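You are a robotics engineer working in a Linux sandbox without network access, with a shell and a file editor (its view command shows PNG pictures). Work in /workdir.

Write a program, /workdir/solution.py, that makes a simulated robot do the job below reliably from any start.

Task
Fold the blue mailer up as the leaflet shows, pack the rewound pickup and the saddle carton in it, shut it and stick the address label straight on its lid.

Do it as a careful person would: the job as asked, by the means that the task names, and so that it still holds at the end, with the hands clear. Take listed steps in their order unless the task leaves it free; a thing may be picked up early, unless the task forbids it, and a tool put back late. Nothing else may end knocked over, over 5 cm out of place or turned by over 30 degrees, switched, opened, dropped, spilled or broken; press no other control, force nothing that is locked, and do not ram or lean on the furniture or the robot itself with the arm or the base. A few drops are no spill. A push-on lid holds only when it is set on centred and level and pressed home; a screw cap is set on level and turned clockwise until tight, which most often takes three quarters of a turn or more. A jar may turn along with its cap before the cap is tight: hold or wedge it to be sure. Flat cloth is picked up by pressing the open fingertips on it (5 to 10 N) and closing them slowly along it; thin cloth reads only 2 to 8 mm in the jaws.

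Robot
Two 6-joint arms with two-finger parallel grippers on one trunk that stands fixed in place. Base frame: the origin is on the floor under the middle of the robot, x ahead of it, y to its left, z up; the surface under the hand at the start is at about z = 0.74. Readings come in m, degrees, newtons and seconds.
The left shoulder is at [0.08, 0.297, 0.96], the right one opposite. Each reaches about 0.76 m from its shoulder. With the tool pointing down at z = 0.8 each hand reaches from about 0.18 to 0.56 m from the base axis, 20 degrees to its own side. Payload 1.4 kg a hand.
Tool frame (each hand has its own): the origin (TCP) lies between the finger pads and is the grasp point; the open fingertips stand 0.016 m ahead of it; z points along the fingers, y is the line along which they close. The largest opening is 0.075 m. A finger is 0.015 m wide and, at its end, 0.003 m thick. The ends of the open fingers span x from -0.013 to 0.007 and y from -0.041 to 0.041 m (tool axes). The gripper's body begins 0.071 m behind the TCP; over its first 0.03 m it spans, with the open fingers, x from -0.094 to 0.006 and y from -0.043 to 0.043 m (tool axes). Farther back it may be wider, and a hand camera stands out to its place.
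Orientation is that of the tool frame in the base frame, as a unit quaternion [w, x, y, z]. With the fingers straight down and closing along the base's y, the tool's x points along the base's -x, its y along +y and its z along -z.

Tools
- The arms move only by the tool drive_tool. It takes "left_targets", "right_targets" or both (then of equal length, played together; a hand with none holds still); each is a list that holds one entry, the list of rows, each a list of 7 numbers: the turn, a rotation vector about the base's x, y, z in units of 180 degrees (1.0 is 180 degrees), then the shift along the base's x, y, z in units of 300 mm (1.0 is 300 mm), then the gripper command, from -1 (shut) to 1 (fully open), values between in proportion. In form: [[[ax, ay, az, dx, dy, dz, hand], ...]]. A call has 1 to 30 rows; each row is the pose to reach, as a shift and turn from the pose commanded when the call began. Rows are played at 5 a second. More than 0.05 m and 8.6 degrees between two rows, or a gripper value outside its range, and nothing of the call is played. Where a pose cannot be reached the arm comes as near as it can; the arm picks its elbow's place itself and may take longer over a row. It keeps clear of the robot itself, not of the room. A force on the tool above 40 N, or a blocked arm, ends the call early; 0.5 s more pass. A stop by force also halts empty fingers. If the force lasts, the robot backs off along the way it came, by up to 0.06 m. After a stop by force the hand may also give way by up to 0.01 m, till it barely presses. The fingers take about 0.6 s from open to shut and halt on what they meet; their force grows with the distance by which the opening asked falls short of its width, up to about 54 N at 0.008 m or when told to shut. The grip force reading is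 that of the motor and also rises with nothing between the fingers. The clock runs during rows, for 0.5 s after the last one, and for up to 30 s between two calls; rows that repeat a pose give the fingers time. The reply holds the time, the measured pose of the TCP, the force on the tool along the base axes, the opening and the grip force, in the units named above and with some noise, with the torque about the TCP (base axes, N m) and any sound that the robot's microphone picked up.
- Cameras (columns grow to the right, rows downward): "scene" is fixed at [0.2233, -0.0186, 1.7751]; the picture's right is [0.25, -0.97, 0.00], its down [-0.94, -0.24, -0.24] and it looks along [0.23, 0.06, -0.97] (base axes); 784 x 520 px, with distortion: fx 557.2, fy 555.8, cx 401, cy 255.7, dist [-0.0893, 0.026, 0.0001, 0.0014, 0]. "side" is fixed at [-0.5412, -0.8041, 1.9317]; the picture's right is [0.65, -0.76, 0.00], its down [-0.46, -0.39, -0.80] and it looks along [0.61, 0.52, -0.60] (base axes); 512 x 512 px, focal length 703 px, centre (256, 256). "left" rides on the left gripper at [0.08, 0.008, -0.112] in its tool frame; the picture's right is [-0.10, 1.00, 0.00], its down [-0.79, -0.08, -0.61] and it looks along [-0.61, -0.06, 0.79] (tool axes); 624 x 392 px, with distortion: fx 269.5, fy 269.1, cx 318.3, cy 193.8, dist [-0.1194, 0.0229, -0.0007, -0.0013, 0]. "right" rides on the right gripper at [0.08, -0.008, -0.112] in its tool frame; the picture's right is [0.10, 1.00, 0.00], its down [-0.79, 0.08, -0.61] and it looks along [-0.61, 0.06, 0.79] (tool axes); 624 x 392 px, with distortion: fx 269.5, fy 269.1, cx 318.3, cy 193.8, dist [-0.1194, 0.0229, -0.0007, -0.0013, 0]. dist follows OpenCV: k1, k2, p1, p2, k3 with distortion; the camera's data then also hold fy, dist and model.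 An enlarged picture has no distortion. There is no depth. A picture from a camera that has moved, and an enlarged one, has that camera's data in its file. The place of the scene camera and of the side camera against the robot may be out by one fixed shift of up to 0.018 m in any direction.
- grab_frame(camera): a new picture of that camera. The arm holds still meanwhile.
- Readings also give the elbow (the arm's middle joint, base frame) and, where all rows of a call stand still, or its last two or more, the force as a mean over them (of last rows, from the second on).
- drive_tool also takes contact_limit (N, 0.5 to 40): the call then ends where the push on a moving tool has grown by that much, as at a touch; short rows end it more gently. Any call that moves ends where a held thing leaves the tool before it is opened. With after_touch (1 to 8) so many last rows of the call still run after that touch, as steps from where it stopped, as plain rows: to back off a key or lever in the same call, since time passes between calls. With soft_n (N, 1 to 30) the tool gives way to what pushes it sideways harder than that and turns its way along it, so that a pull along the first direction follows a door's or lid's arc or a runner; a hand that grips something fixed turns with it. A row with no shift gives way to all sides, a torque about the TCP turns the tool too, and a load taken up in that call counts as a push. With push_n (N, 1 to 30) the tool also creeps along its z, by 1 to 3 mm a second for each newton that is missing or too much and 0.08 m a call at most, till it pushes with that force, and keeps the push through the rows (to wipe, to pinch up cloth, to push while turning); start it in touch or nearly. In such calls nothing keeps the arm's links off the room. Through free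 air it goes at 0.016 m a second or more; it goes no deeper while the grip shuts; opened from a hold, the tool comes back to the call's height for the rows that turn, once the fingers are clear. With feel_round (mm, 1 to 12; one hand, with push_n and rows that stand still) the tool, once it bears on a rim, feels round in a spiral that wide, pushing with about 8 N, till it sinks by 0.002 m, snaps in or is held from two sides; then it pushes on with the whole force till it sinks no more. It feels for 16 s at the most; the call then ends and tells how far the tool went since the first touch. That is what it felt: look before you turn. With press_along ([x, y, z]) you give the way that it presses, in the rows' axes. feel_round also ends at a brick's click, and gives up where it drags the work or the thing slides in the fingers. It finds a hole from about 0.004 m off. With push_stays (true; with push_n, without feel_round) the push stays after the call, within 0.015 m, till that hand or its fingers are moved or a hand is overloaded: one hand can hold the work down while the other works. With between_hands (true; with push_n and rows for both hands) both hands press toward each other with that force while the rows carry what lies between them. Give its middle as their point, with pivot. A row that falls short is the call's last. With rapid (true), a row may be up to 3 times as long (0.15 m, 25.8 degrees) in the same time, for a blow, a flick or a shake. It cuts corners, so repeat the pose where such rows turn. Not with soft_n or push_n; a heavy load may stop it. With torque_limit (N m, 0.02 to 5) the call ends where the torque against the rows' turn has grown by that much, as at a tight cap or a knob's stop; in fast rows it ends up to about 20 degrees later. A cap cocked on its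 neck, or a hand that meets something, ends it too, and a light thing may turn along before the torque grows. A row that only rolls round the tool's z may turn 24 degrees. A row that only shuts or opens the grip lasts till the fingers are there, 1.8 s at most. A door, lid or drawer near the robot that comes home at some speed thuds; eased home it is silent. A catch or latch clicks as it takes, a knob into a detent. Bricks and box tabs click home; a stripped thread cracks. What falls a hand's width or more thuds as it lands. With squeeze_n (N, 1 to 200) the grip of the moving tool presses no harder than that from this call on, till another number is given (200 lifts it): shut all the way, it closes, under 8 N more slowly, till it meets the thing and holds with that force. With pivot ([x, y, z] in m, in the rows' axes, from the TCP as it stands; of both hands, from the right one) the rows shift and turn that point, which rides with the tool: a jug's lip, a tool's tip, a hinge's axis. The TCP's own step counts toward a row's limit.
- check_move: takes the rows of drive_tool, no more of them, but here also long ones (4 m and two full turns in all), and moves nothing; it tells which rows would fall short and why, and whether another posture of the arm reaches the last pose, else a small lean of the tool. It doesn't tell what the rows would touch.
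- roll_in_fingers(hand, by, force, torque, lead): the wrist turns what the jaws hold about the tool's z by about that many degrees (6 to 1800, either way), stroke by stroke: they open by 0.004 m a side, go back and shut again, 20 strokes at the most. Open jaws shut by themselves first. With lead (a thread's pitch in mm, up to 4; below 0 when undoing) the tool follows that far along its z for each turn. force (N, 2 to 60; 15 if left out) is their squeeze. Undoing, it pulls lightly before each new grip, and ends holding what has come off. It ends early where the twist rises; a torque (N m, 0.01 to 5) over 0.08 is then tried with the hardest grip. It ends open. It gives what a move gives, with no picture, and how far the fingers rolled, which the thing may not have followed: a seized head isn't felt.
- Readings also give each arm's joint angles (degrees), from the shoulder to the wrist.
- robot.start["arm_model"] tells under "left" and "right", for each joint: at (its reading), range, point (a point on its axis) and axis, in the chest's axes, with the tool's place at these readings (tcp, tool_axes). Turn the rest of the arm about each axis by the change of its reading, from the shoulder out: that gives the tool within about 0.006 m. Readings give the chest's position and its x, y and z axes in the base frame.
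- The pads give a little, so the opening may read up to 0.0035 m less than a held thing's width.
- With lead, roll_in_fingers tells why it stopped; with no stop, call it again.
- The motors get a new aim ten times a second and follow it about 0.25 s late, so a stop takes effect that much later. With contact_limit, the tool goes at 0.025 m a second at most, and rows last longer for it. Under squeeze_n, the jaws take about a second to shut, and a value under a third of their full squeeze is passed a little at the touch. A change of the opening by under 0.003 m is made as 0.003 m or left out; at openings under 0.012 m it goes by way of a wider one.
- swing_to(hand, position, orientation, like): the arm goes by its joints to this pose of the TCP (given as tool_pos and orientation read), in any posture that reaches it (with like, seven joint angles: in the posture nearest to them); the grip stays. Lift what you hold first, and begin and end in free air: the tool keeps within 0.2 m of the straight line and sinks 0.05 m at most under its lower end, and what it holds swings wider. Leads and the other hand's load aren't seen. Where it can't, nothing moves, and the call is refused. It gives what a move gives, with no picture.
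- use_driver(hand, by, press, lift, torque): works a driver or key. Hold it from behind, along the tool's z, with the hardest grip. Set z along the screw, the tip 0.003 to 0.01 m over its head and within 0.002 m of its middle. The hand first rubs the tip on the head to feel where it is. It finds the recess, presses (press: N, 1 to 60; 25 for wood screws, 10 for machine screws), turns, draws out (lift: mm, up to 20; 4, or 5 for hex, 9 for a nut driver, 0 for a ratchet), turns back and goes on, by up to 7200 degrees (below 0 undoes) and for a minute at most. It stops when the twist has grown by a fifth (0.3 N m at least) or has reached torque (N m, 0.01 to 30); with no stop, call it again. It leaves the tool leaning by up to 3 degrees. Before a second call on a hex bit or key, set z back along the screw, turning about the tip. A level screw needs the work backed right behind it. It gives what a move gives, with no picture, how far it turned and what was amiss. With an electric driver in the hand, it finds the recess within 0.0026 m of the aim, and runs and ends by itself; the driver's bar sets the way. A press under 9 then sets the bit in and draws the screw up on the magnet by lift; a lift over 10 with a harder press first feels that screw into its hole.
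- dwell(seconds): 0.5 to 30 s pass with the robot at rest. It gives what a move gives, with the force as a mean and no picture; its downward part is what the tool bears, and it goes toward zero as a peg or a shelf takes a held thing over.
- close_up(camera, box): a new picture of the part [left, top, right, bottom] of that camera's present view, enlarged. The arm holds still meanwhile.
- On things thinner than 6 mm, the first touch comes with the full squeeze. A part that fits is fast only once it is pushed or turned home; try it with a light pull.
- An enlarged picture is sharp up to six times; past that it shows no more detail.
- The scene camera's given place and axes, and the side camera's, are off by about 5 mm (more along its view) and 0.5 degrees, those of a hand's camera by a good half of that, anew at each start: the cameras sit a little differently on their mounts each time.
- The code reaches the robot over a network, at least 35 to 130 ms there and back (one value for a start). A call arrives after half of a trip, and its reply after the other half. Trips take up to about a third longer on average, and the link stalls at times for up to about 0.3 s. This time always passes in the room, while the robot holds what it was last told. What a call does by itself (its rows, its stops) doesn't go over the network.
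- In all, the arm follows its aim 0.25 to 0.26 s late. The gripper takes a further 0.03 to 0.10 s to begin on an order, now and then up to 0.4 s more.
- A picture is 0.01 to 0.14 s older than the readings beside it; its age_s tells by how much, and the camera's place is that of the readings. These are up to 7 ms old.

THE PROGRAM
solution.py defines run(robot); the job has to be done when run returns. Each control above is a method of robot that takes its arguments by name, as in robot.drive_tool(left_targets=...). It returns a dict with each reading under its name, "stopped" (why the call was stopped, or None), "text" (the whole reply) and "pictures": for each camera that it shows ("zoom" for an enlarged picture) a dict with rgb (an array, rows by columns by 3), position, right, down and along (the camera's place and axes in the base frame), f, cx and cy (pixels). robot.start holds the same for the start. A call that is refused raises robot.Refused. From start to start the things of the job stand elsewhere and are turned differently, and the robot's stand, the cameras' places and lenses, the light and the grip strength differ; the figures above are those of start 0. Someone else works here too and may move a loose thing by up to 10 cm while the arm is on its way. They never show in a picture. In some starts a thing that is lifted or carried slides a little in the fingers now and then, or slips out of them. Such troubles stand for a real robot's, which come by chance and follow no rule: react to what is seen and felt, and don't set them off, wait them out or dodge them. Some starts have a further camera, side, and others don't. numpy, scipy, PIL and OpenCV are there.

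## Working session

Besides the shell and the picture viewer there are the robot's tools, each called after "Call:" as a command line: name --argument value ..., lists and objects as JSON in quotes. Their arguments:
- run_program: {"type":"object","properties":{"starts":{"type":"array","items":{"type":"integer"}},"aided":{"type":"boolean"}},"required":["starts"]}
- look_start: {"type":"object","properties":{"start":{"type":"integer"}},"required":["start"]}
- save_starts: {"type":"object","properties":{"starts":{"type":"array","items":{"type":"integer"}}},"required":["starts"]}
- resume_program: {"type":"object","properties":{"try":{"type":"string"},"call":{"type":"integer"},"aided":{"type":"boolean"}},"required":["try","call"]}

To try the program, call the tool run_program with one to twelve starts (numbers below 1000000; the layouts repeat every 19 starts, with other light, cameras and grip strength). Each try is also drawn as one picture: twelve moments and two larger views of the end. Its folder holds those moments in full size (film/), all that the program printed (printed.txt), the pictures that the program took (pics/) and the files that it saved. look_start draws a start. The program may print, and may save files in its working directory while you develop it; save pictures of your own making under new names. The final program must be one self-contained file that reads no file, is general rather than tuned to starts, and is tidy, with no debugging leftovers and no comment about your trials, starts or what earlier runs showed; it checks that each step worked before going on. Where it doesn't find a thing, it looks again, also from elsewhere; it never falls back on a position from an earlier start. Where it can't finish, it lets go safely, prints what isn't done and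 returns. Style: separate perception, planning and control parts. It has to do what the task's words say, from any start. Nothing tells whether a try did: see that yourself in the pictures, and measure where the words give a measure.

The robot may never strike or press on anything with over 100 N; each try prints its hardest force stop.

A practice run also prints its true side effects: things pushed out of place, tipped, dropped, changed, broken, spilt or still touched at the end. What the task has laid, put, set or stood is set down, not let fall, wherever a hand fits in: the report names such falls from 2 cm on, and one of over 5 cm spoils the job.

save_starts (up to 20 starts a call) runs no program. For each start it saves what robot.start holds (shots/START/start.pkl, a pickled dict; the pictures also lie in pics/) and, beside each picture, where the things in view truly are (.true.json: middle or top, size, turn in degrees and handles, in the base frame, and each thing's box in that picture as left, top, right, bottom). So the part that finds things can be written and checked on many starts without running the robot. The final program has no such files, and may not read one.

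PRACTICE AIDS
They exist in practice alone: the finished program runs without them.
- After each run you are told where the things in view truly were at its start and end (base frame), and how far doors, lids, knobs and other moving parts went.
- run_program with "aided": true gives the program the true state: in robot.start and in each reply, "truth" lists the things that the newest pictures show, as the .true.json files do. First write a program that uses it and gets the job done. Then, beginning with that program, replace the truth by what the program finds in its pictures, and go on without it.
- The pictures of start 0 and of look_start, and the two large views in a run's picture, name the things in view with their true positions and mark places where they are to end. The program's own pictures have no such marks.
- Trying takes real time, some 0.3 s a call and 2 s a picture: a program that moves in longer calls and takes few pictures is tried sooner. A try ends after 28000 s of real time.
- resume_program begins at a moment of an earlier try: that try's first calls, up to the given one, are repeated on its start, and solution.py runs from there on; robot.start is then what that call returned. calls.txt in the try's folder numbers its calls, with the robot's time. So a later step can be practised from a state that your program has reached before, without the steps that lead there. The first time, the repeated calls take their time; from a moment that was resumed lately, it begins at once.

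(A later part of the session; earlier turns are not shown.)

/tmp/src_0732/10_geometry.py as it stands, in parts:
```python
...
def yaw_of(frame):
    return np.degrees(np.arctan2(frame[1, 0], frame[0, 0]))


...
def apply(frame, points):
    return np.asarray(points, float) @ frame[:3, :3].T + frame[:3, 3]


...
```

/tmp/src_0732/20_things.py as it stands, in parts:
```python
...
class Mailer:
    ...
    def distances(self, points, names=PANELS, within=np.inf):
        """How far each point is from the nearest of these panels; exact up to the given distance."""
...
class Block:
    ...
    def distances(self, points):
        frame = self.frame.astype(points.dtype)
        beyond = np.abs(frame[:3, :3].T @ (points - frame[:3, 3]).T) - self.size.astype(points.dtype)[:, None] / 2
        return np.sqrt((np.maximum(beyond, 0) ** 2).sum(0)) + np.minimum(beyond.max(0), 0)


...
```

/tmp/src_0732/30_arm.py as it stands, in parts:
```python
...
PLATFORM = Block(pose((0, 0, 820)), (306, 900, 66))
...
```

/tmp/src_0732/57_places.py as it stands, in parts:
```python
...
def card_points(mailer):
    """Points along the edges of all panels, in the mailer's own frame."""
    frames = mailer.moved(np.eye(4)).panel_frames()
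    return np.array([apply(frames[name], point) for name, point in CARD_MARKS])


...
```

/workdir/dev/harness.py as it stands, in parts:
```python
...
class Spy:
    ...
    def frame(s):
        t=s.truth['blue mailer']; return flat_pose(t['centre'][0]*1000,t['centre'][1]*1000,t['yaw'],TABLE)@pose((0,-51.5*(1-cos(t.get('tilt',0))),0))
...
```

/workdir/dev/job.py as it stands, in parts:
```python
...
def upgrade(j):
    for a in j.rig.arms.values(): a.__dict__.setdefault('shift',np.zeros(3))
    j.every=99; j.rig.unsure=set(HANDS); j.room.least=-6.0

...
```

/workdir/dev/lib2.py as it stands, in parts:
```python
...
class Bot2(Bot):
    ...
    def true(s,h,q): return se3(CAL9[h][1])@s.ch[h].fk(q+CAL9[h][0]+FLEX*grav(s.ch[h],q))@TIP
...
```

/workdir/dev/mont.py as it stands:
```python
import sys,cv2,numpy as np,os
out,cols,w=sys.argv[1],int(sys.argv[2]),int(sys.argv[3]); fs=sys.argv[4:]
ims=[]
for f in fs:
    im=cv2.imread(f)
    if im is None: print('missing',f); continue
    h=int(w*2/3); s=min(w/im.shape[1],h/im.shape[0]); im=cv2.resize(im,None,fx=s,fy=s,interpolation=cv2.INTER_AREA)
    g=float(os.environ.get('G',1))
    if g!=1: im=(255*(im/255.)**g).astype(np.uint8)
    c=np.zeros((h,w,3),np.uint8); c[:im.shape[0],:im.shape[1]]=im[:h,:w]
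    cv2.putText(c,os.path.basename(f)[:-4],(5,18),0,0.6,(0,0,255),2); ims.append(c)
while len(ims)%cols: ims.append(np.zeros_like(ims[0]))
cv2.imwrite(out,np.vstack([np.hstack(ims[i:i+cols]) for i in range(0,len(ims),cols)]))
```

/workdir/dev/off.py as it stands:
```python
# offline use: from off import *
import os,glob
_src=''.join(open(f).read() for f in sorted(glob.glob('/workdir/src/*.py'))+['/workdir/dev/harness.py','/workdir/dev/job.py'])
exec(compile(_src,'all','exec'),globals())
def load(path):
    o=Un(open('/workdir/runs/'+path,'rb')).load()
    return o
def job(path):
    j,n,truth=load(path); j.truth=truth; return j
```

```bash
cd /workdir; cat runs/112_start71/log.txt | cut -c1-220 | head -120; cat src/20_things.py | sed -n 60,158p
```

```text
===== get_ready
survey 170.0 297.5 feeder[445, -346]-69/[436, -348, 777] -69 t0 carton[456, 213]12/[446, 203, 748] 12 t0 pickup[224, 177]172/[215, 170, 748] -7 t0
cal [0.7 1.7] 13
survey 157.5 290.0 feeder[430, -346]-69/[436, -348, 777] -69 t0 carton[441, 206]12/[446, 203, 748] 12 t0 pickup[212, 171]172/[215, 170, 748] -7 t0
CK get_ready 40
===== clear_table
WAY left transfer_stroke['pickup',-14,180] (230,-52,-108) 14@100c-80 14@-162c18
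transfer pickup left (-14, 180)
[42] spot pickup left True [209.6 173.2] 170 d [-2.2  2.2] true [215, 170, 748] -7 t0
[43] 4/4 l[-208,-92,6] e[0,-1,0] F[1,-1,0] o18.2 M[0,0]y-0t0 
[44] 1/1 l[-208,-92,25] e[0,-2,-3] F[-1,0,-2] o18.2 M[0,0]y-0t0 
[47] 4/4 l[-385,240,4] e[-2,-2,-1] F[0,-2,0] o18.2 M[0,0]y-0t0 
[48] 1/1 l[-384,241,5] e[-2,-1,-1] F[2,-5,-1] o22.4 M[0,0]y-0t0 
[49] 2/2 l[-384,240,78] e[-1,-2,-3] F[0,-2,0] o22.4 M[0,0]y-0t0 
moved pickup -> [580. 235.] -90 False
CK 49 49
WAY left transfer_stroke['carton',0,0] (230,-52,-108) 0@-180c-60 0@-180c-72
transfer carton left (0, 0)
[51] spot carton left True [439.1 205.6] 12 d [-2.2 -0.7] true [446, 203, 748] 12 t0
[52] 4/4 l[-311,119,8] e[0,1,2] F[0,2,0] o42.9 M[0,0]y-0t0 
[53] 1/1 l[-311,114,23] e[0,-3,-5] F[0,0,-3] o42.9 M[0,0]y-0t0 
[55] 4/4 l[-357,167,8] e[0,1,3] F[0,0,0] o42.9 M[0,0]y-0t0 
[56] 1/1 l[-358,166,8] e[0,0,2] F[0,-1,0] o47.9 M[0,0]y-0t0 
[57] 2/2 l[-358,163,75] e[0,-3,-6] F[0,0,-1] o47.9 M[0,0]y-0t0 
moved carton -> [500. 235.] 0 False
CK 57 57
CK clear_table 57
===== raise_walls
cost inf
l ['back', 'left', 100, (109, 88), 45, 31, -1] 25 7=j3:-7 8=j3:-90 9=j3:-90
WAY left pry_stroke['leftbackear',(-127.5,76),0,-1] (230,-52,-108) 7@180c-90
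[59] seen r d[0,-1,0]y0 
[60] pin 24@60c-137  r[38,15,2] e[3,5,-3] F[1,-1,22] o0.0 M[0,1]y-0t0 
[62] seen l d[0,0,-1]y-1 
[63] 4/4 l[-101,74,2] e[0,-2,-1] F[-7,0,2] o45.2 M[0,0]y0t0 
[68] push 7.9N l[-91,75,31] e[-1,-1,-1] F[-8,0,2] o45.5 M[0,0]y0t0 lbe=37/42
[69] 1/1 l[-100,74,39] e[2,-2,-3] F[1,0,0] o44.9 M[0,0]y0t0 lbe=14/13
[70] seen l d[-1,1,0]y-0 lbe=12
CK 70 70
WAY left strokes[] (229,-51,-109)->(380,0,-110) 13@-159c-89 26@-161c-86 40@-160c-82 47@-160c-80
[72] seen l d[1,0,0]y0 lbe=12
[73] 10/10 l[-99,76,20] e[-2,-4,1] F[-1,-4,3] o2.0 M[0,0]y0t0 lbe=46/45
[77] 4/4 l[-186,203,23] e[6,-6,3] F[2,-4,1] o2.0 M[9,-5]y-2t2 lid=8/0
[78] 4/4 l[-126,67,46] e[2,-2,-3] F[0,0,0] o17.5 M[15,-18]y-6t0 lbe=22/20
[79] seen l d[4,-22,-1]y-5 OFF[10,5]y-0 lbe=29!22
CK 79 79
WAY left pry_stroke['leftfrontear',(-127.5,-76),0,-1] (358,4,-115) 7@-180c-90
[81] seen r d[10,5,1]y1 lbe=23
[82] pin 12@-1c-113  r[18,-11,-1] e[8,-1,-4] F[1,-1,22] o0.0 M[0,0]y-0t0 lbe=22/29
[84] seen l d[1,-1,-1]y-1 lbe=22
[85] 4/4 l[-101,-76,2] e[-1,0,-1] F[-8,1,2] o45.2 M[-1,1]y0t0 
[90] push 7.8N l[-92,-76,31] e[-1,0,-1] F[-7,-1,2] o45.2 M[-1,1]y0t0 lfe=38/42
[91] 1/1 l[-101,-78,39] e[1,-2,-3] F[0,0,-1] o44.6 M[-1,1]y0t0 lfe=14/13
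[92] seen l d[-2,1,0]y0 lfe=12 lbe=19
CK 92 92
WAY left strokes[] (358,-7,-115)->(380,0,-110) 12@180c-90 25@180c-90 38@180c-90 45@-175c-85
[94] seen l d[1,-1,0]y-0 lfe=13 lbe=17!22
[95] 10/10 l[-100,-78,21] e[-2,2,2] F[0,-1,2] o2.0 M[0,1]y0t0 lbe=22/17 lfe=46/45
[98] 1/1 l[-105,-74,21] e[2,-4,0] F[0,0,0] o2.0 M[10,-11]y-2t2 lbe=22/17
[99] 4/4 l[-127,-83,48] e[3,-3,-3] F[1,-1,0] o17.8 M[22,-20]y-3t0 lbe=22/17 lfe=23/20
[100] seen l d[17,-22,-1]y-3 lfe=26 lbe=23
CK 100 100
[102] seen r d[4,4,1]y0 lfe=26 lbe=21
[103] pin 0@-180c-113  r[12,-11,0] e[2,-1,-2] F[1,-2,22] o0.0 M[-1,-1]y-0t0 
WAY left strokes[] (355,-14,-113)->(380,0,-110) 12@180c-90 25@180c-90 38@-180c-90 45@-178c-87
[105] seen l d[1,-1,-1]y-1 lfe=24 lbe=19
[106] 10/10 l[-100,-78,22] e[-2,2,2] F[1,-1,2] o2.0 M[-1,0]y0t0 lfe=46/45
[109] 1/1 l[-111,-76,21] e[6,-8,0] F[2,-4,1] o2.3 M[15,-18]y-3t0 
[110] 4/4 l[-128,-83,49] e[2,-3,-2] F[0,-1,-1] o18.2 M[14,-19]y-3t0 lfe=24/24
[111] seen l d[14,-21,-2]y-3 lfe=24 lbe=21
CK 111 111
[113] seen r d[0,3,2]y0 lfe=24 lbe=21
[114] pin 0@-180c-113  r[16,-11,0] e[6,-1,-3] F[0,0,23] o0.0 M[0,-1]y-0t0 
WAY left strokes[] (359,-7,-113)->(380,0,-110) 12@180c-90 25@180c-90 38@180c-90 45@-178c-87
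[116] seen l d[2,-2,-1]y-0 lfe=24 lbe=19
[117] 10/10 l[-101,-79,21] e[-3,1,2] F[0,-2,2] o2.0 M[-1,0]y0t0 lfe=46/45
[120] 1/1 l[-104,-77,21] e[6,-10,0] F[3,-4,1] o2.3 M[16,-18]y-3t0 
[121] 4/4 l[-127,-82,48] e[2,-3,-2] F[1,0,-1] o17.8 M[18,-18]y-3t0 lfe=25/24
[122] seen l d[16,-20,-2]y-3 lfe=26 lbe=21
CK 122 122
Trying again to fold the back: no place for the mailer where the card can be reached.
[126] seen s d[1,4,2]y-0 lfe=26 lbe=22
cost inf
r ['back', 'right', 100, (109, 88), 45, 31, 1] 25 9=feeder:-9b135
[128] seen r d[-1,-1,0]y0 lfe=26 lbe=21
[129] pin 0@-180c-113  r[14,-10,0] e[4,0,-2] F[2,-1,21] o0.0 M[0,0]y-0t0 
WAY left strokes[] (359,-10,-113)->(380,0,-110) 12@180c-90 25@-180c-90 38@-180c-90 45@-177c-87
[131] seen l d[2,-1,-1]y-0 lfe=25 lbe=19
[132] 10/10 l[-101,-79,22] e[-4,1,3] F[0,-3,2] o2.0 M[-1,0]y0t0 lfe=46/45
[135] 1/1 l[-106,-77,21] e[6,-8,0] F[2,-1,0] o2.3 M[15,-18]y-3t0 
[136] 4/4 l[-128,-83,48] e[2,-3,-3] F[1,0,-2] o17.8 M[18,-17]y-3t0 lfe=26/25
[137] seen l d[17,-19,-2]y-3 lfe=27 lbe=21
CK 137 137
[139] seen r d[1,3,2]y0 lfe=27 lbe=21
[140] pin 0@-180c-113  r[12,-10,0] e[2,0,-2] F[1,0,21] o0.0 M[0,-1]y-0t0 
WAY left strokes[] (359,-11,-113)->(380,0,-110) 12@-180c-90 25@-180c-90 38@-180c-90 45@-177c-87
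[142] seen l d[1,-1,-1]y-1 lfe=26 lbe=19
[143] 10/10 l[-100,-79,21] e[-3,1,2] F[1,-1,2] o2.0 M[-1,0]y0t0 lfe=46/45
[146] 1/1 l[-106,-77,21] e[7,-8,0] F[3,-3,-1] o2.3 M[17,-18]y-3t0 
[147] 4/4 l[-127,-83,49] e[3,-3,-2] F[0,0,1] o17.8 M[19,-17]y-3t0 lfe=26/26
[148] seen l d[18,-20,-2]y-3 lfe=26 lbe=21
CK 148 148
[150] seen r d[-1,4,2]y0 lfe=26 lbe=21
[151] pin 0@-180c-113  r[13,-11,0] e[3,-1,-2] F[2,-1,21] o0.0 M[1,-1]y-0t0 
WAY left strokes[] (359,-11,-113)->(380,0,-110) 12@180c-90 25@-180c-90 38@180c-90 45@-177c-87
[153] seen l d[2,-1,-1]y-1 lfe=26 lbe=18
[154] 10/10 l[-101,-79,20] e[-3,1,1] F[1,0,1] o2.0 M[-1,0]y0t0 lfe=46/45
[157] 1/1 l[-108,-78,20] e[5,-9,-1] F[2,1,0] o2.3 M[13,-18]y-3t0 
[158] 4/4 l[-127,-83,49] e[2,-3,-2] F[0,0,-3] o17.8 M[14,-18]y-3t0 lfe=26/26
[159] seen l d[13,-20,-2]y-3 lfe=27 lbe=21
CK 159 159
[161] seen r d[0,3,2]y0 lfe=27 lbe=21
[162] pin 0@-180c-113  r[13,-10,0] e[3,0,-2] F[0,0,22] o0.0 M[0,-1]y0t0 
WAY left strokes[] (359,-7,-113)->(380,0,-110) 12@180c-90 25@180c-90 38@180c-90 45@-177c-87
[164] seen l d[1,-1,-1]y-1 lfe=26 lbe=19
[165] 10/10 l[-101,-80,22] e[-3,0,3] F[0,-1,2] o2.0 M[-1,0]y0t0 lfe=46/45
[168] 1/1 l[-103,-78,21] e[5,-8,1] F[2,-2,1] o2.3 M[15,-18]y-4t0 
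[169] 4/4 l[-128,-83,48] e[2,-3,-2] F[0,0,-3] o18.2 M[18,-18]y-4t0 lfe=26/26
[170] seen l d[16,-19,-2]y-3 lfe=27 lbe=21
CK 170 170
    return panels


PANELS = cut_panels()
CREASES = [name for name in PANELS if name != "base"]
EARS = {wall: [f"{side} {wall} ear" for side in SIDE] for wall in ("front", "back")}


class Mailer:
    """The mailer's place on the table and the angle of each crease; the base's angle tips it back over its rear edge."""

    def __init__(self, frame, angles=None):
        self.frame = frame
        self.angles = dict.fromkeys(PANELS, 0.0) | (angles or {})
        self.frames = None

    def folded(self, angles):
        return Mailer(self.frame, self.angles | angles)

    def moved(self, frame):
        return Mailer(frame, self.angles)

    def panel_frames(self):
        """For each panel, the pose that takes its points from the flat blank to the room."""
        if self.frames is None:
            self.frames = {}
            for name, panel in PANELS.items():
                axes = turn(panel.axis, self.angles[name])
                self.frames[name] = self.frames.get(panel.parent, self.frame) @ pose(panel.hinge - axes @ panel.hinge, axes)
        return self.frames

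    def point(self, x, y, z=0.0):
        return apply(self.frame, (x, y, z))

    def top(self):
        frames = self.panel_frames()
        return max((panel.outline @ frames[name][2, :2]).max() + frames[name][2, 3] for name, panel in PANELS.items()) + CARD

    def rise(self, name):
        """How high above the table the underside of a panel's free edge is."""
        panel = PANELS[name]
        edge = panel.outline[np.argmax(panel.outline @ panel.outward[:2])]
        return apply(self.panel_frames()[name], (*edge, 0))[2] - self.frame[2, 3]

    def direction(self, x, y, z=0.0):
        return self.frame[:3, :3] @ (x, y, z)

    def torque(self, name, angle):
        """What it takes, in N mm, to bend a crease from where it rests to this angle."""
        return PANELS[name].stiffness * np.clip(angle - self.angles[name] + 3, 0, angle / 2 + 6)

    def sprung_back(self, angles, held=False):
        """The mailer after creases were bent to these angles and let go: they keep about half."""
        share = 0.58 if held else 0.52
        return self.folded({name: max(self.angles[name], share * angle - 3) for name, angle in angles.items()})

    def distances(self, points, names=PANELS, within=np.inf):
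        """How far each point is from the nearest of these panels; exact up to the given distance."""
        frames = self.panel_frames()
        nearest = np.full(len(points), np.inf, points.dtype)
        for name in names:
            panel, frame = PANELS[name], frames[name].astype(points.dtype)
            above = np.abs(points @ frame[:3, 2] - frame[:3, 3] @ frame[:3, 2] - CARD / 2) - CARD / 2
            near = np.flatnonzero(above < within)
            flat = frame[:3, :2].T @ (points[near] - frame[:3, 3]).T
            beside = (panel.normals.astype(points.dtype) @ flat - panel.limits.astype(points.dtype)[:, None]).max(0)
            nearest[near] = np.minimum(nearest[near], np.hypot(np.maximum(beside, 0), np.maximum(above[near], 0)))
        return nearest


class Block:
    """A box-shaped thing or obstacle; the frame's origin is its middle."""

    def __init__(self, frame, size):
        self.frame, self.size = frame, np.array(size, float)
        self.top = frame[2, 3] + np.abs(frame[2, :3]) @ self.size / 2

    def distances(self, points):
        frame = self.frame.astype(points.dtype)
        beyond = np.abs(frame[:3, :3].T @ (points - frame[:3, 3]).T) - self.size.astype(points.dtype)[:, None] / 2
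        return np.sqrt((np.maximum(beyond, 0) ** 2).sum(0)) + np.minimum(beyond.max(0), 0)


def obstacle(name, frame):
    """The block that a thing fills, from its pose on the table."""
    if name == "leaflet":
        return Block(frame @ pose(axes=turn(X, LEAFLET_SLOPE)) @ pose((0, 151, -60)), (440, 302, 120))
    if name == "feeder":
        return Block(frame @ pose((0, -12, 37.5)), (120, 142, 75))
    return Block(frame @ pose((0, 0, SIZES[name][2] / 2)), SIZES[name])


def spheres_in(name, frame):
    """Spheres (x, y, z, radius) that roughly fill a thing that is to be packed."""
    length, width, height = SIZES[name]
    middles = itertools.product(np.linspace(8 - length / 2, length / 2 - 8, 7), np.linspace(8 - width / 2, width / 2 - 8, 3), [height / 2])
    return np.c_[apply(frame, list(middles)), np.full(21, 12.0)]
```

```bash
cd /workdir; ls runs/112_start71/pics | grep -E "scene|zoom" | grep png | tr '\n' ' '; ls runs/112_start71/film; python3 - <<'E'
import sys
sys.path.insert(0,'/workdir/dev')
from off import *
j=job('112_start71/ck_100.pkl'); upgrade(j)
for n,f in j.things.items(): print(n, f[:3,3].round(), round(yaw_of(f)))
print(j.mailer.frame[:3,3], yaw_of(j.mailer.frame))
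pts=apply(j.mailer.frame, card_points(j.mailer))
for n,b in j.room.blocks.items(): print(n, b.distances(pts).min())
print(PLATFORM.distances(pts).min())
E
ls shots/14/ 2>/dev/null
```

```text
000_scene.png 003_scene.png 004_scene.png 005_scene.png 006_scene.png 007_scene.png 008_scene.png 009_zoom.png 045_scene.png 046_scene.png 047_scene.png 048_scene.png 049_scene.png 152_scene.png 153_zoom.png 206_scene.png 207_zoom.png 259_scene.png 260_zoom.png 311_scene.png 312_zoom.png 362_scene.png 363_zoom.png 00_0s.png
01_6s.png
02_62s.png
03_70s.png
04_146s.png
05_217s.png
06_339s.png
07_465s.png
08_550s.png
09_643s.png
10_766s.png
11_814s.png
leaflet [ 793. -105.  740.] -88
feeder [ 430. -346.  740.] -69
carton [500. 235. 740.] 0
pickup [580. 235. 740.] -90
[353.1  -8.6 739.2] -113.43285655356514
leaflet 179.1687918965585
feeder 82.05867640492986
pickup 105.18972857885723
carton 43.598199297114036
78.3429174388307
pics
start.pkl
```

```bash
cd /workdir; for d in runs/11[0-2]_start* runs/10[0-9]_start*; do [ -f $d/log.txt ] && grep -q "front_stroke" $d/log.txt && { echo "== $d"; grep -A6 "WAY.*front_stroke" $d/log.txt | grep -E "[67]/[67] |seen" | cut -c1-150; }; done 2>/dev/null | head -120
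```

```text
== runs/112_start57
[116] seen r d[1,1,1]y-0 front=49 back=45 lbe=6 rfe=23
[118] 7/7 r[28,-56,8] e[6,-42,-21] F[-1,-10,5] o0.0 M[0,0]y0t0 front=88/147
[121] seen r d[0,0,0]y1 front=63 back=46 lbe=6 rfe=24
[124] seen r d[2,0,0]y-0 front=33!29 back=46 lbe=6 rfe=24
[126] 7/7 r[25,-53,13] e[3,-38,-16] F[0,-10,5] o0.0 M[-1,0]y0t0 front=94/147
[129] seen r d[-1,1,0]y1 front=63 back=47 lbe=6 rfe=24
[132] seen r d[2,0,0]y-0 front=50 back=47 lbe=6 rfe=24
[134] 7/7 r[23,-24,27] e[1,-10,-2] F[1,-7,6] o0.0 M[0,2]y1t0 rfe=-6/24 front=138/147 lfe=-6/0
[137] seen r d[-6,2,0]y1 front=86 back=47 lbe=6 rfe=24!0
== runs/112_start59
[114] seen r d[0,1,0]y-0 front=43 back=47 lbe=5 rfe=22
[126] seen r d[0,0,0]y-0 front=56 back=47 lbe=5 rfe=22
[128] 7/7 r[23,-43,19] e[1,-28,-10] F[1,-9,6] o0.0 M[1,8]y4t0 front=97/147
[131] seen r d[13,-2,0]y3 OFF[-11,12]y2 front=79!57 back=48 lbe=5 rfe=22
== runs/112_start61
[135] seen r d[2,0,0]y-0 front=53 back=49 lbe=8
[137] 7/7 r[26,-21,30] e[4,-6,1] F[3,-6,7] o0.0 M[0,0]y0t0 rfe=-7/0 front=139/147 lfe=-7/0
[140] seen r d[-1,-1,0]y0 front=83 back=49 lbe=7
== runs/112_start62
[107] seen r d[0,3,0]y-0 front=49 back=48 rbe=6
[109] 7/7 r[26,-24,28] e[4,-10,-1] F[3,-9,7] o0.0 M[1,-1]y-0t0 rfe=-9/0 front=140/147 lfe=-9/0
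[112] seen r d[3,1,0]y-0 front=79?12!84 back=48 rbe=6
== runs/112_start63
[115] seen r d[-4,1,1]y0 front=51 back=47 lbe=8
[117] 7/7 r[43,-22,29] e[3,-7,1] F[1,-7,9] o0.0 M[2,0]y-0t0 rfe=-10/0 front=140/147 lfe=-10/0
[120] seen r d[2,1,0]y-0 front=85 back=47 lbe=8
== runs/112_start65
[133] seen r d[-3,1,2]y0 front=50 back=46 lbe=22 rbe=7
[135] 7/7 r[43,-21,28] e[3,-6,-2] F[-2,-5,7] o0.0 M[1,0]y-0t0 rfe=-11/0 front=140/147 lfe=-11/1
[138] seen r d[-1,0,-1]y-0 front=84 back=46 lbe=21 rbe=7
== runs/112_start68
[108] seen l d[1,2,1]y-0 front=51 back=49 lbe=6
[110] 7/7 l[-23,-18,30] e[-1,-5,2] F[-2,-7,6] o0.0 M[-1,-1]y0t0 lfe=-8/0 rfe=-8/0 front=139/147
[113] seen l d[-1,-1,0]y0 front=84 back=49 lbe=6
== runs/112_start73
[102] seen l d[0,3,0]y0 front=50 back=43 lbe=7
[104] 7/7 l[-24,-22,30] e[-2,-9,2] F[-1,-6,7] o0.0 M[0,-1]y-0t0 front=138/147 rfe=-7/0 lfe=-7/0
[107] seen l d[2,-1,0]y-0 front=82 back=44 lbe=7
== runs/112_start74
[114] seen r d[-1,0,1]y-0 front=50 back=47 lbe=8
[116] 7/7 r[41,-19,30] e[1,-5,3] F[1,-6,7] o0.0 M[0,1]y-0t0 front=138/147 lfe=-6/0 rfe=-6/0
[119] seen r d[-1,0,0]y0 front=83 back=47 lbe=8
== runs/106_start38
[99] seen r d[-1,0,1]y-0 front=50 back=45 lbe=5
[101] 7/7 r[25,-23,29] e[3,-9,1] F[3,-6,7] o0.0 M[0,0]y0t0 front=139/147 rfe=-8/0 lfe=-8/0
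[104] seen r d[0,-1,0]y0 front=84 back=45 lbe=5
== runs/106_start39
[108] seen r d[-4,4,1]y-0 front=49 back=47 lbe=6
== runs/106_start41
[115] seen l d[-3,3,-1]y-0 front=52 back=48 lbe=4
[117] 7/7 l[-22,-23,31] e[0,-9,4] F[-2,-8,7] o0.0 M[1,-1]y0t0 rfe=-8/0 front=139/147 lfe=-8/0
[120] seen l d[0,0,0]y-0 front=83 back=49 lbe=4
== runs/106_start45
[95] seen r d[0,0,1]y0 front=53 back=48 lbe=7
[97] 7/7 r[26,-20,30] e[4,-5,2] F[2,-5,6] o0.0 M[0,0]y-0t0 rfe=-6/0 front=138/147 lfe=-6/0
[100] seen r d[-1,0,0]y-0 front=83 back=48 lbe=7
== runs/106_start47
[132] seen r d[-1,3,1]y-0 front=48 back=47 lbe=19 rbe=8
[134] 7/7 r[27,-28,26] e[5,-12,-5] F[4,-9,10] o0.0 M[1,-1]y-0t0 rfe=-13/0 front=141/147 lfe=-13/0
[137] seen r d[3,-2,-1]y-0 front=86 back=47 lfe=0!-5 lbe=19 rfe=0!-5 rbe=8
== runs/106_start48
[105] seen r d[0,1,1]y-0 front=51 back=47 lbe=8
[107] 7/7 r[42,-19,30] e[2,-5,3] F[2,-6,8] o0.0 M[0,0]y-0t0 lfe=-10/0 rfe=-10/0 front=140/147
[110] seen r d[0,0,0]y0 front=84 back=47 lbe=7
== runs/106_start50
[127] seen r d[0,0,0]y0 front=50 back=47 lbe=7
[129] 7/7 r[25,-22,30] e[3,-8,1] F[2,-5,7] o0.0 M[0,0]y-0t0 lfe=-8/0 rfe=-8/0 front=139/147
[132] seen r d[-4,0,0]y-0 front=84 back=46 lbe=7
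== runs/106_start51
[122] seen l d[2,6,1]y-0 front=46 back=46 lbe=9 rbe=23
[124] 7/7 l[-25,-25,29] e[-3,-11,2] F[-4,-8,6] o0.0 M[-1,-2]y0t0 lfe=-7/0 front=139/147 rfe=-7/0
[127] seen l d[0,-4,0]y0 front=84 back=48 lbe=9 rbe=23
== runs/106_start53
[98] seen r d[0,0,1]y0 front=53 back=49 lbe=5
[100] 7/7 r[25,-18,31] e[3,-4,3] F[2,-6,6] o0.0 M[0,0]y-0t0 rfe=-7/0 front=139/147 lfe=-7/0
[103] seen r d[1,0,-1]y-0 front=84 back=49 lbe=5
== runs/106_start56
[107] seen r d[-1,0,1]y0 front=50 back=49 lbe=7
[109] 7/7 r[24,-22,30] e[2,-8,2] F[3,-7,6] o0.0 M[1,0]y-0t0 rfe=-6/0 front=138/147 lfe=-6/0
[112] seen r d[0,-1,0]y0 front=79?12 back=47 lbe=7
```

```bash
cd /workdir; G=0.8 python3 dev/mont.py /tmp/m.png 2 780 runs/112_start71/pics/008_scene.png runs/112_start71/pics/152_scene.png runs/112_start71/pics/153_zoom.png runs/112_start71/film/06_339s.png; python3 -c "
import json;d=json.load(open('/workdir/shots/14/pics/000_scene.true.json')) if False else None"; ls shots/14/pics
```

```text
000_left.json
000_left.png
000_left.true.json
000_right.json
000_right.png
000_right.true.json
000_scene.json
000_scene.png
000_scene.true.json
000_side.json
000_side.png
000_side.true.json
```

View /tmp/m.png

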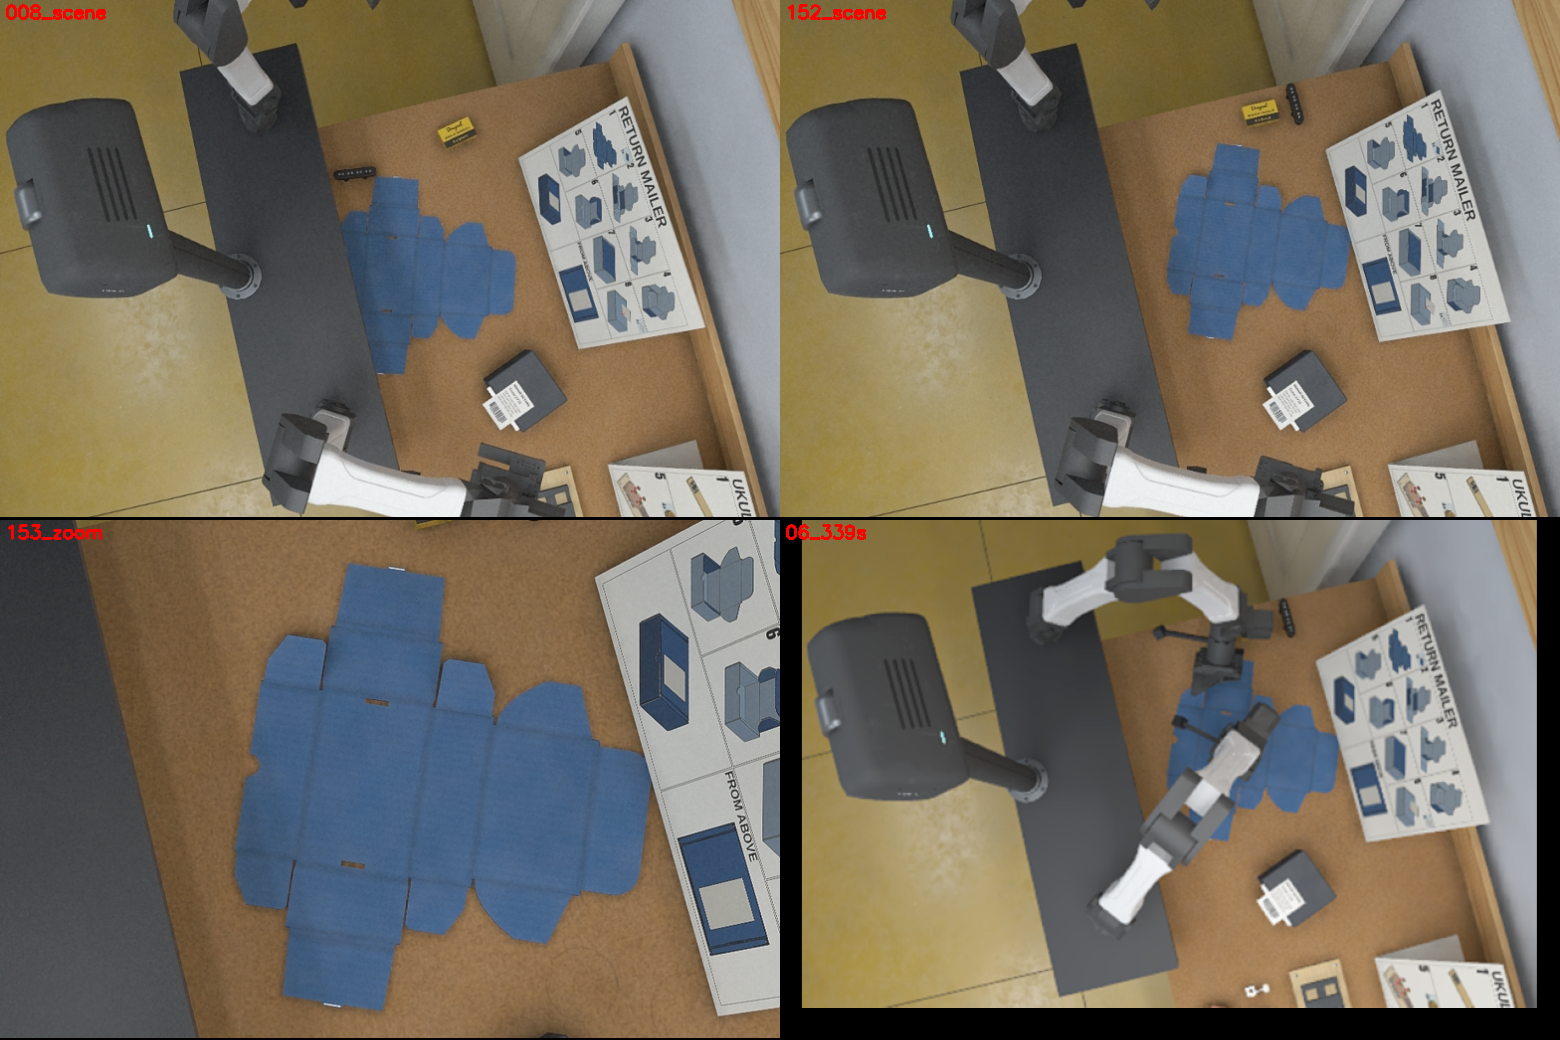

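```bash
cd /workdir; cat src/40_perception.py | sed -n 1,215p; python3 - <<'E'
import sys,glob,json
sys.path.insert(0,'/workdir/dev')
from off import *
for d in sorted(glob.glob('runs/112_start*'))+sorted(glob.glob('runs/106_start*')):
    try:
        j=job(d[5:]+'/ck_get_ready.pkl')
    except Exception as e: print(d,e); continue
    t=json.load(open(f'shots/{int(d.split("start")[1])%19}/pics/000_scene.true.json'))
    t=t if isinstance(t,list) else t.get('things',t)
    f=j.things['leaflet']; print(d,f[:3,3].round(),round(yaw_of(f)))
print(t)
E
```

```text
# ======================================================================================
# Perception: pictures, the flat blank, calibration
# ======================================================================================

WORK_AREA = np.array([400, -50, TABLE])


class View:
    """A picture with the camera that took it."""

    def __init__(self, picture):
        self.rgb = np.asarray(picture["rgb"])
        left, _, right = np.linalg.svd(np.c_[picture["right"], picture["down"], picture["along"]])
        self.given = pose(1000 * np.asarray(picture["position"]), left @ right)
        self.frame = self.given
        self.focal = np.array([picture["f"], picture.get("fy", picture["f"])], float)
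        self.centre = np.array([picture["cx"], picture["cy"]], float) - 0.5
        self.dist = np.array(picture.get("dist", np.zeros(5)), float)
        self.size = np.array(self.rgb.shape[1::-1])
        self.hand = self.motor = None
        self.arms = np.zeros((0, 4))
        self.smooth = cv2.GaussianBlur(self.rgb.astype(np.float32), (0, 0), 0.8) + 6
        self.blue = (self.smooth[..., 2] - self.smooth[..., 0]) / (self.smooth[..., 2] + self.smooth[..., 0])

    def colours(self):
        """Which pixels show each of the colours that matter, judged against the table's own colour."""
        rows, columns = np.nonzero(self.blue[::8, ::8] < -0.15)
        nearest = np.argsort(np.linalg.norm(self.on_level(8 * np.c_[columns, rows], TABLE) - WORK_AREA, axis=1))[:400]
        table = np.median(self.smooth[8 * rows[nearest], 8 * columns[nearest]], 0) if len(rows) > 9 else (140, 105, 68)
        red, green, blue = np.moveaxis(np.log(self.smooth / table), -1, 0)
        green, blue = green - red, blue - red
        colours = {"table": (np.abs(green) < 0.07) & (np.abs(blue) < 0.2) & (red > -0.65),
                   "blue": green > 0.5,
                   "white": (red > 0.05) & (blue > 0.4) & (green < 0.5),
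                   "dark": (green < 0.5) & ((red < -0.75) | ((red < -0.3) & (blue > 0.35))),
                   "yellow": (green > 0.03) & (blue < -0.33)}
        colours |= {"print": colours["dark"] | colours["yellow"], "paper": (blue > 0.4) & ~colours["dark"],
                    "ground": colours["table"] | colours["blue"]}
        free = ~hidden_by(self.arms, self.frame[:3, 3], self.rays(np.mgrid[:self.size[1]:4, :self.size[0]:4][::-1].reshape(2, -1).T), 2000)
        free = cv2.resize(free.reshape(-(-self.size[1] // 4), -1).astype(np.float32), tuple(self.size))
        return {name: mask * free for name, mask in colours.items()}

    def project(self, points, frame=None):
        """Pixels of points in the room; those far outside the lens's field come out off the picture."""
        frame = self.frame if frame is None else frame
        local = (np.asarray(points, float) - frame[:3, 3]) @ frame[:3, :3]
        depth = np.maximum(local[..., 2], 1.0)
        x, y = local[..., 0] / depth, local[..., 1] / depth
        r2 = np.minimum(x * x + y * y, 3.2)
        k1, k2, p1, p2, k3 = self.dist
        radial = 1 + k1 * r2 + k2 * r2 ** 2 + k3 * r2 ** 3
        near = r2 < 3.2
        bent = np.stack([x * radial + near * (2 * p1 * x * y + p2 * (r2 + 2 * x * x)),
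                         y * radial + near * (p1 * (r2 + 2 * y * y) + 2 * p2 * x * y)], -1)
        return bent * self.focal + self.centre

    def rays(self, pixels):
        if not len(pixels):
            return np.zeros((0, 3))
        matrix = np.array([[self.focal[0], 0, self.centre[0]], [0, self.focal[1], self.centre[1]], [0, 0, 1]])
        stop = (cv2.TERM_CRITERIA_COUNT, 20, 0)
        flat = cv2.undistortPointsIter(np.asarray(pixels, float).reshape(-1, 1, 2), matrix, self.dist, None, None, stop)
        return unit(np.c_[flat[:, 0], np.ones(len(flat))] @ self.frame[:3, :3].T)

    def on_level(self, pixels, height):
        rays = self.rays(pixels)
        return self.frame[:3, 3] + rays * ((height - self.frame[2, 3]) / rays[:, 2:])

    def shows(self, points, margin=0):
        pixels = self.project(points)
        return ((pixels >= margin) & (pixels < self.size - margin)).all(-1)

    def top_view(self, image, plane, reach, step):
        """The image laid onto a plane: rows along its Y, columns along its X, from -reach to reach."""
        line = np.arange(-reach, reach + 0.1 * step, step)
        grid = np.stack([*np.meshgrid(line, line), np.zeros((len(line),) * 2)], -1)
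        return sample(image, self.project(apply(plane, grid)))


def sample(image, pixels):
    pixels = np.clip(pixels, -9, 9999).astype(np.float32)
    return cv2.remap(image, pixels[..., 0], pixels[..., 1], cv2.INTER_LINEAR,
                     borderMode=cv2.BORDER_CONSTANT, borderValue=(np.nan,) * 4)


def hidden_by(spheres, eye, rays, depths):
    """Which rays pass through one of the spheres (x, y, z, radius) before they end."""
    along = rays @ (spheres[:, :3] - eye).T
    beside = ((spheres[:, :3] - eye) ** 2).sum(1) - along ** 2
    return ((beside < (spheres[:, 3] + 0.012 * along) ** 2) & (along > 1.2 * spheres[:, 3]) & (along < np.reshape(depths, (-1, 1)) + spheres[:, 3])).any(1)


def outline_marks(step):
    """Points along the panels' edges: (panel, point in the flat blank, outward direction, is it a cut edge)."""
    marks = []
    flat = Mailer(np.eye(4))
    for name, panel in PANELS.items():
        for a, b in zip(panel.outline, np.roll(panel.outline, -1, 0)):
            length = np.linalg.norm(b - a)
            if length < 6:
                continue
            along = (b - a) / length
            outward = np.array([along[1], -along[0], 0])
            count = max(1, int((length - 4) / step))
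            for s in 2 + (np.arange(count) + 0.5) * (length - 4) / count:
                point = np.array([*(a + along * s), CARD / 2])
                marks.append((name, point, outward, flat.distances(point[None] + 4 * outward)[0] > 2))
    return marks


BLANK_EDGE = np.array([(point, outward) for _, point, outward, cut in outline_marks(5) if cut])


def box_corners(size, middle=(0, 0, 0)):
    return np.array(list(itertools.product((-0.5, 0.5), repeat=3))) * size + middle


def card_figure(mailer):
    """A figure is a list of (colour, corner points) that describes a thing as it stands on the table."""
    frames = mailer.moved(np.eye(4)).panel_frames()
    return [("blue", apply(frames[name], np.c_[panel.outline, np.full(len(panel.outline), CARD)])) for name, panel in PANELS.items()]


def label_figure(frame):
    return [("white", apply(frame, box_corners(SIZES["label"])))]


FIGURES = {
    "blank": card_figure(Mailer(np.eye(4))),
    "pickup": [("dark", box_corners(SIZES["pickup"], (0, 0, 8)))],
    "carton": [("print", box_corners(SIZES["carton"], (0, 0, 8.5))), ("yellow", box_corners((60, 14, 0), (0, 0, 17)))],
    "feeder": [("dark", box_corners(SIZES["feeder"], (0, 0, 37.5))), *label_figure(pose(LABEL_ON_FEEDER))],
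    "leaflet": [("paper", box_corners((430, 50, 0), (0, 25, 0)) @ turn(X, LEAFLET_SLOPE).T)],
}


def search_figure(view, figure, near, reach, yaws, step=3.0):
    """The pose on the table at which a thing's colours best match a picture, and the share that matches."""
    eye, near = view.frame[:3, 3], np.asarray(near)[:2]

    def shadow(points, yaw):
        rays = apply(flat_pose(*near, yaw, TABLE), points) - eye
        return (eye + rays * (TABLE - eye[2]) / rays[:, 2:])[:, :2] - near

    shadows = [[shadow(points, yaw) for _, points in figure] for yaw in yaws]
    half = int(max(np.abs(part).max() for parts in shadows for part in parts) / step + 14 / step) + 1
    reach = step * int(reach / step)
    names = sorted({colour for colour, _ in figure})
    *seen, ground = (np.nan_to_num(view.top_view(view.colours[colour], pose((*near, TABLE)), reach + half * step, step))
                     for colour in names + ["table" if names in (["blue"], ["paper"]) else "ground"])
    evidence = [image - ground for image in seen] + [ground - np.max(seen, 0)]
    best = (-np.inf, None)
    for yaw, parts in zip(yaws, shadows):
        paint = np.zeros((2 * half + 1,) * 2, np.uint8)
        for (colour, _), part in zip(figure, parts):
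            corners = np.round((part / step + half) * 16).astype(np.int32)
            cv2.fillConvexPoly(paint, cv2.convexHull(corners), names.index(colour) + 1, shift=4)
        paint[(cv2.dilate(paint, np.ones((2 * int(9 / step) + 1,) * 2)) > 0) & (paint == 0)] = len(evidence)
        scores = sum(cv2.matchTemplate(image, (paint == i + 1).astype(np.float32), cv2.TM_CCORR) for i, image in enumerate(evidence))
        _, score, _, (column, row) = cv2.minMaxLoc(scores / np.count_nonzero(paint))
        if score > best[0]:
            best = (score, flat_pose(near[0] + column * step - reach, near[1] + row * step - reach, yaw, TABLE))
    return best[1], best[0]


def find_figure(view, figure, near, reach, yaws):
    """Search for a thing, then settle its pose finely; None if nothing in the picture is like it."""
    frame, score = search_figure(view, figure, near, reach, yaws)
    for reach, yaws, step in ((21, np.arange(-8, 9, 2), 1.5), (4, np.arange(-2, 2.1, 0.5), 0.7)):
        frame, score = search_figure(view, figure, frame[:2, 3], reach, yaw_of(frame) + yaws, step)
    return frame if score > 0.4 else None


def read_label(view, expected):
    """How the label is off an expected pose, within its plane; None if it is not near there."""
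    level = copy.copy(view)
    level.colours, level.frame = view.colours, pose(TABLE * Z) @ inverse(expected) @ view.frame
    found = find_figure(level, label_figure(np.eye(4)), (0, 0), 9, np.arange(-12, 13, 4))
    return None if found is None else pose(-TABLE * Z) @ found


def table_edges(view):
    """How near to the robot (x) and how far to the left (y) the table is seen to reach."""
    line = np.arange(-600, 601, 2.5)
    top = np.nan_to_num(view.top_view(view.colours["ground"], pose(WORK_AREA), 600, 2.5))
    along_y, along_x = top[:, np.abs(line) < 140].mean(1), top[np.abs(line) < 260].mean(0)
    return WORK_AREA[0] + line[np.argmax(along_x > 0.6)], WORK_AREA[1] + line[::-1][np.argmax(along_y[::-1] > 0.6)]


def edge_normals(view, points, outward, along, frame=None):
    """Pixels of edge points and the directions across the edge in the picture."""
    pixels = view.project(points, frame)
    tangent = unit(view.project(points + along, frame) - pixels + 1e-9)
    normals = np.stack([tangent[:, 1], -tangent[:, 0]], -1)
    flip = ((view.project(points + outward, frame) - pixels) * normals).sum(-1) < 0
    return pixels, np.where(flip[:, None], -normals, normals)


def blank_edges(view, blank, frame, reach):
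    """Where the flat blank's edges show in a picture: their points on the blank, pixels and normals."""
    local, outward = BLANK_EDGE[:, 0].copy(), BLANK_EDGE[:, 1] @ blank[:3, :3].T
    facing = ((frame[:3, 3] - apply(blank, local)) * outward).sum(-1) > 0
    local[:, 2] = np.where(facing, 0, CARD)
    pixels, normals = edge_normals(view, apply(blank, local), outward, np.cross(outward, Z), frame)
    steps = np.arange(-reach - 3, reach + 3.1, 0.5)
    blue = sample(view.blue, pixels[:, None] + normals[:, None] * steps[:, None])
    fall = np.where((blue[:, :-12] > 0.12) & (blue[:, 12:] < -0.12), blue[:, 4:-8] - blue[:, 8:-4], 0)
    window = np.clip(fall.argmax(1)[:, None] + np.arange(-3, 4), 0, fall.shape[1] - 1)
    weights = np.take_along_axis(fall, window, 1) ** 2 + 1e-9
    found = pixels + normals * ((steps[6:-6][window] * weights).sum(1) / weights.sum(1))[:, None]
    seen = fall.max(1) > 0.1
    return local[seen], found[seen], normals[seen]


runs/112_start57 [694.  61. 740.] -97
runs/112_start59 [638.  34. 740.] -84
runs/112_start61 [568.  37. 740.] -89
runs/112_start62 [632. -64. 740.] -88
runs/112_start63 [661. -91. 740.] -96
runs/112_start65 [598. -21. 740.] -86
runs/112_start68 [ 599. -166.  740.] -87
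runs/112_start71 [ 793. -105.  740.] -88
runs/112_start73 [671. -38. 740.] -88
runs/112_start74 [ 634. -134.  740.] -90
runs/106_start38 [703.  24. 740.] -100
runs/106_start39 [ 601. -206.  740.] -91
runs/106_start41 [ 634. -207.  740.] -87
runs/106_start45 [571.   8. 740.] -93
runs/106_start47 [ 626. -114.  740.] -91
runs/106_start48 [637.  11. 740.] -97
runs/106_start50 [648. -71. 740.] -93
runs/106_start51 [ 704. -106.  740.] -90
runs/106_start53 [613.  -8. 740.] -90
runs/106_start56 [624.   8. 740.] -90
[{'name': 'blue mailer', 'centre': [0.257, -0.076, 0.741], 'size': [0.166, 0.103, 0.003], 'yaw': -87.0, 'tilt': 0, 'foot_top_z': [0.74, 0.743], 'box': [409, 230, 486, 293]}, {'name': 'rewound pickup', 'centre': [0.213, 0.219, 0.748], 'size': [0.092, 0.019, 0.016], 'yaw': -90.0, 'tilt': 0, 'foot_top_z': [0.74, 0.756], 'box': [328, 310, 361, 328]}, {'name': 'blue mailer inside', 'top': [0.261, -0.076, 0.743], 'size': [0.122, 0.076], 'yaw': -87.0}, {'name': 'saddle carton', 'centre': [0.5, 0.197, 0.748], 'size': [0.072, 0.044, 0.017], 'yaw': 83.0, 'tilt': 0, 'foot_top_z': [0.74, 0.757], 'box': [298, 198, 322, 221]}, {'name': 'address label', 'centre': [0.42, -0.252, 0.815], 'size': [0.06, 0.08, 0.0], 'yaw': -108.0, 'tilt': 0, 'foot_top_z': [0.815, 0.816]}, {'name': 'blue mailer right back ear', 'centre': [0.341, -0.174, 0.741], 'handles': [[0.338, -0.191, 0.741]], 'moves': 'turns', 'axis': [-1.0, -0.05, 0.0], 'pivot': [0.342, -0.151, 0.741], 'now': 0.0, 'shut_open': [90.0, 0.0], 'box': [461, 208, 483, 229]}, {'name': 'blue mailer left back ear', 'centre': [0.33, 0.031, 0.741], 'handles': [[0.325, 0.047, 0.741]], 'moves': 'turns', 'axis': [1.0, 0.05, 0.0], 'pivot': [0.333, 0.008, 0.741], 'now': 0.0, 'shut_open': [90.0, 0.0], 'box': [388, 235, 410, 261]}, {'name': 'blue mailer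 left inner wall', 'centre': [0.247, 0.1, 0.741], 'handles': [[0.246, 0.121, 0.741]], 'moves': 'turns', 'axis': [1.0, 0.05, 0.0], 'pivot': [0.249, 0.072, 0.741], 'now': -0.0, 'shut_open': [90.0, 0.0], 'box': [366, 267, 401, 310]}, {'name': 'blue mailer right outer wall', 'centre': [0.263, -0.188, 0.741], 'moves': 'turns', 'axis': [-1.0, -0.05, 0.0], 'pivot': [0.261, -0.159, 0.741], 'now': -0.0, 'shut_open': [90.0, 0.0], 'box': [469, 221, 507, 266]}, {'name': 'blue mailer left wall top', 'centre': [0.249, 0.069, 0.741], 'moves': 'turns', 'axis': [1.0, 0.05, 0.0], 'pivot': [0.249, 0.065, 0.741], 'now': -0.0, 'shut_open': [90.0, 0.0], 'box': [386, 266, 404, 302]}, {'name': 'blue mailer back wall', 'centre': [0.337, -0.072, 0.741], 'moves': 'turns', 'axis': [0.05, -1.0, 0.0], 'pivot': [0.308, -0.073, 0.741], 'now': -0.0, 'shut_open': [90.0, 0.0], 'box': [401, 214, 468, 255]}, {'name': 'blue mailer left outer wall', 'centre': [0.251, 0.037, 0.741], 'moves': 'turns', 'axis': [1.0, 0.05, 0.0], 'pivot': [0.252, 0.007, 0.741], 'now': -0.0, 'shut_open': [90.0, 0.0], 'box': [388, 256, 425, 303]}, {'name': 'blue mailer right wall top', 'centre': [0.264, -0.22, 0.741], 'moves': 'turns', 'axis': [-1.0, -0.05, 0.0], 'pivot': [0.264, -0.217, 0.741], 'now': -0.0, 'shut_open': [90.0, 0.0], 'box': [490, 221, 508, 257]}, {'name': 'blue mailer left lid wing', 'centre': [0.411, 0.026, 0.741], 'handles': [[0.42, 0.046, 0.741]], 'moves': 'turns', 'axis': [1.0, 0.05, 0.0], 'pivot': [0.41, 0.004, 0.741], 'now': 0.0, 'shut_open': [90.0, 0.0], 'box': [379, 201, 404, 233]}, {'name': 'blue mailer right lid wing', 'centre': [0.421, -0.16, 0.741], 'handles': [[0.432, -0.18, 0.741]], 'moves': 'turns', 'axis': [-1.0, -0.05, 0.0], 'pivot': [0.418, -0.139, 0.741], 'now': 0.0, 'shut_open': [90.0, 0.0], 'box':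 [456, 197, 463, 207]}, {'name': 'blue mailer right inner wall', 'centre': [0.266, -0.252, 0.741], 'handles': [[0.267, -0.273, 0.741]], 'moves': 'turns', 'axis': [-1.0, -0.05, 0.0], 'pivot': [0.264, -0.224, 0.741], 'now': -0.0, 'shut_open': [90.0, 0.0], 'box': [493, 214, 527, 248]}]
```

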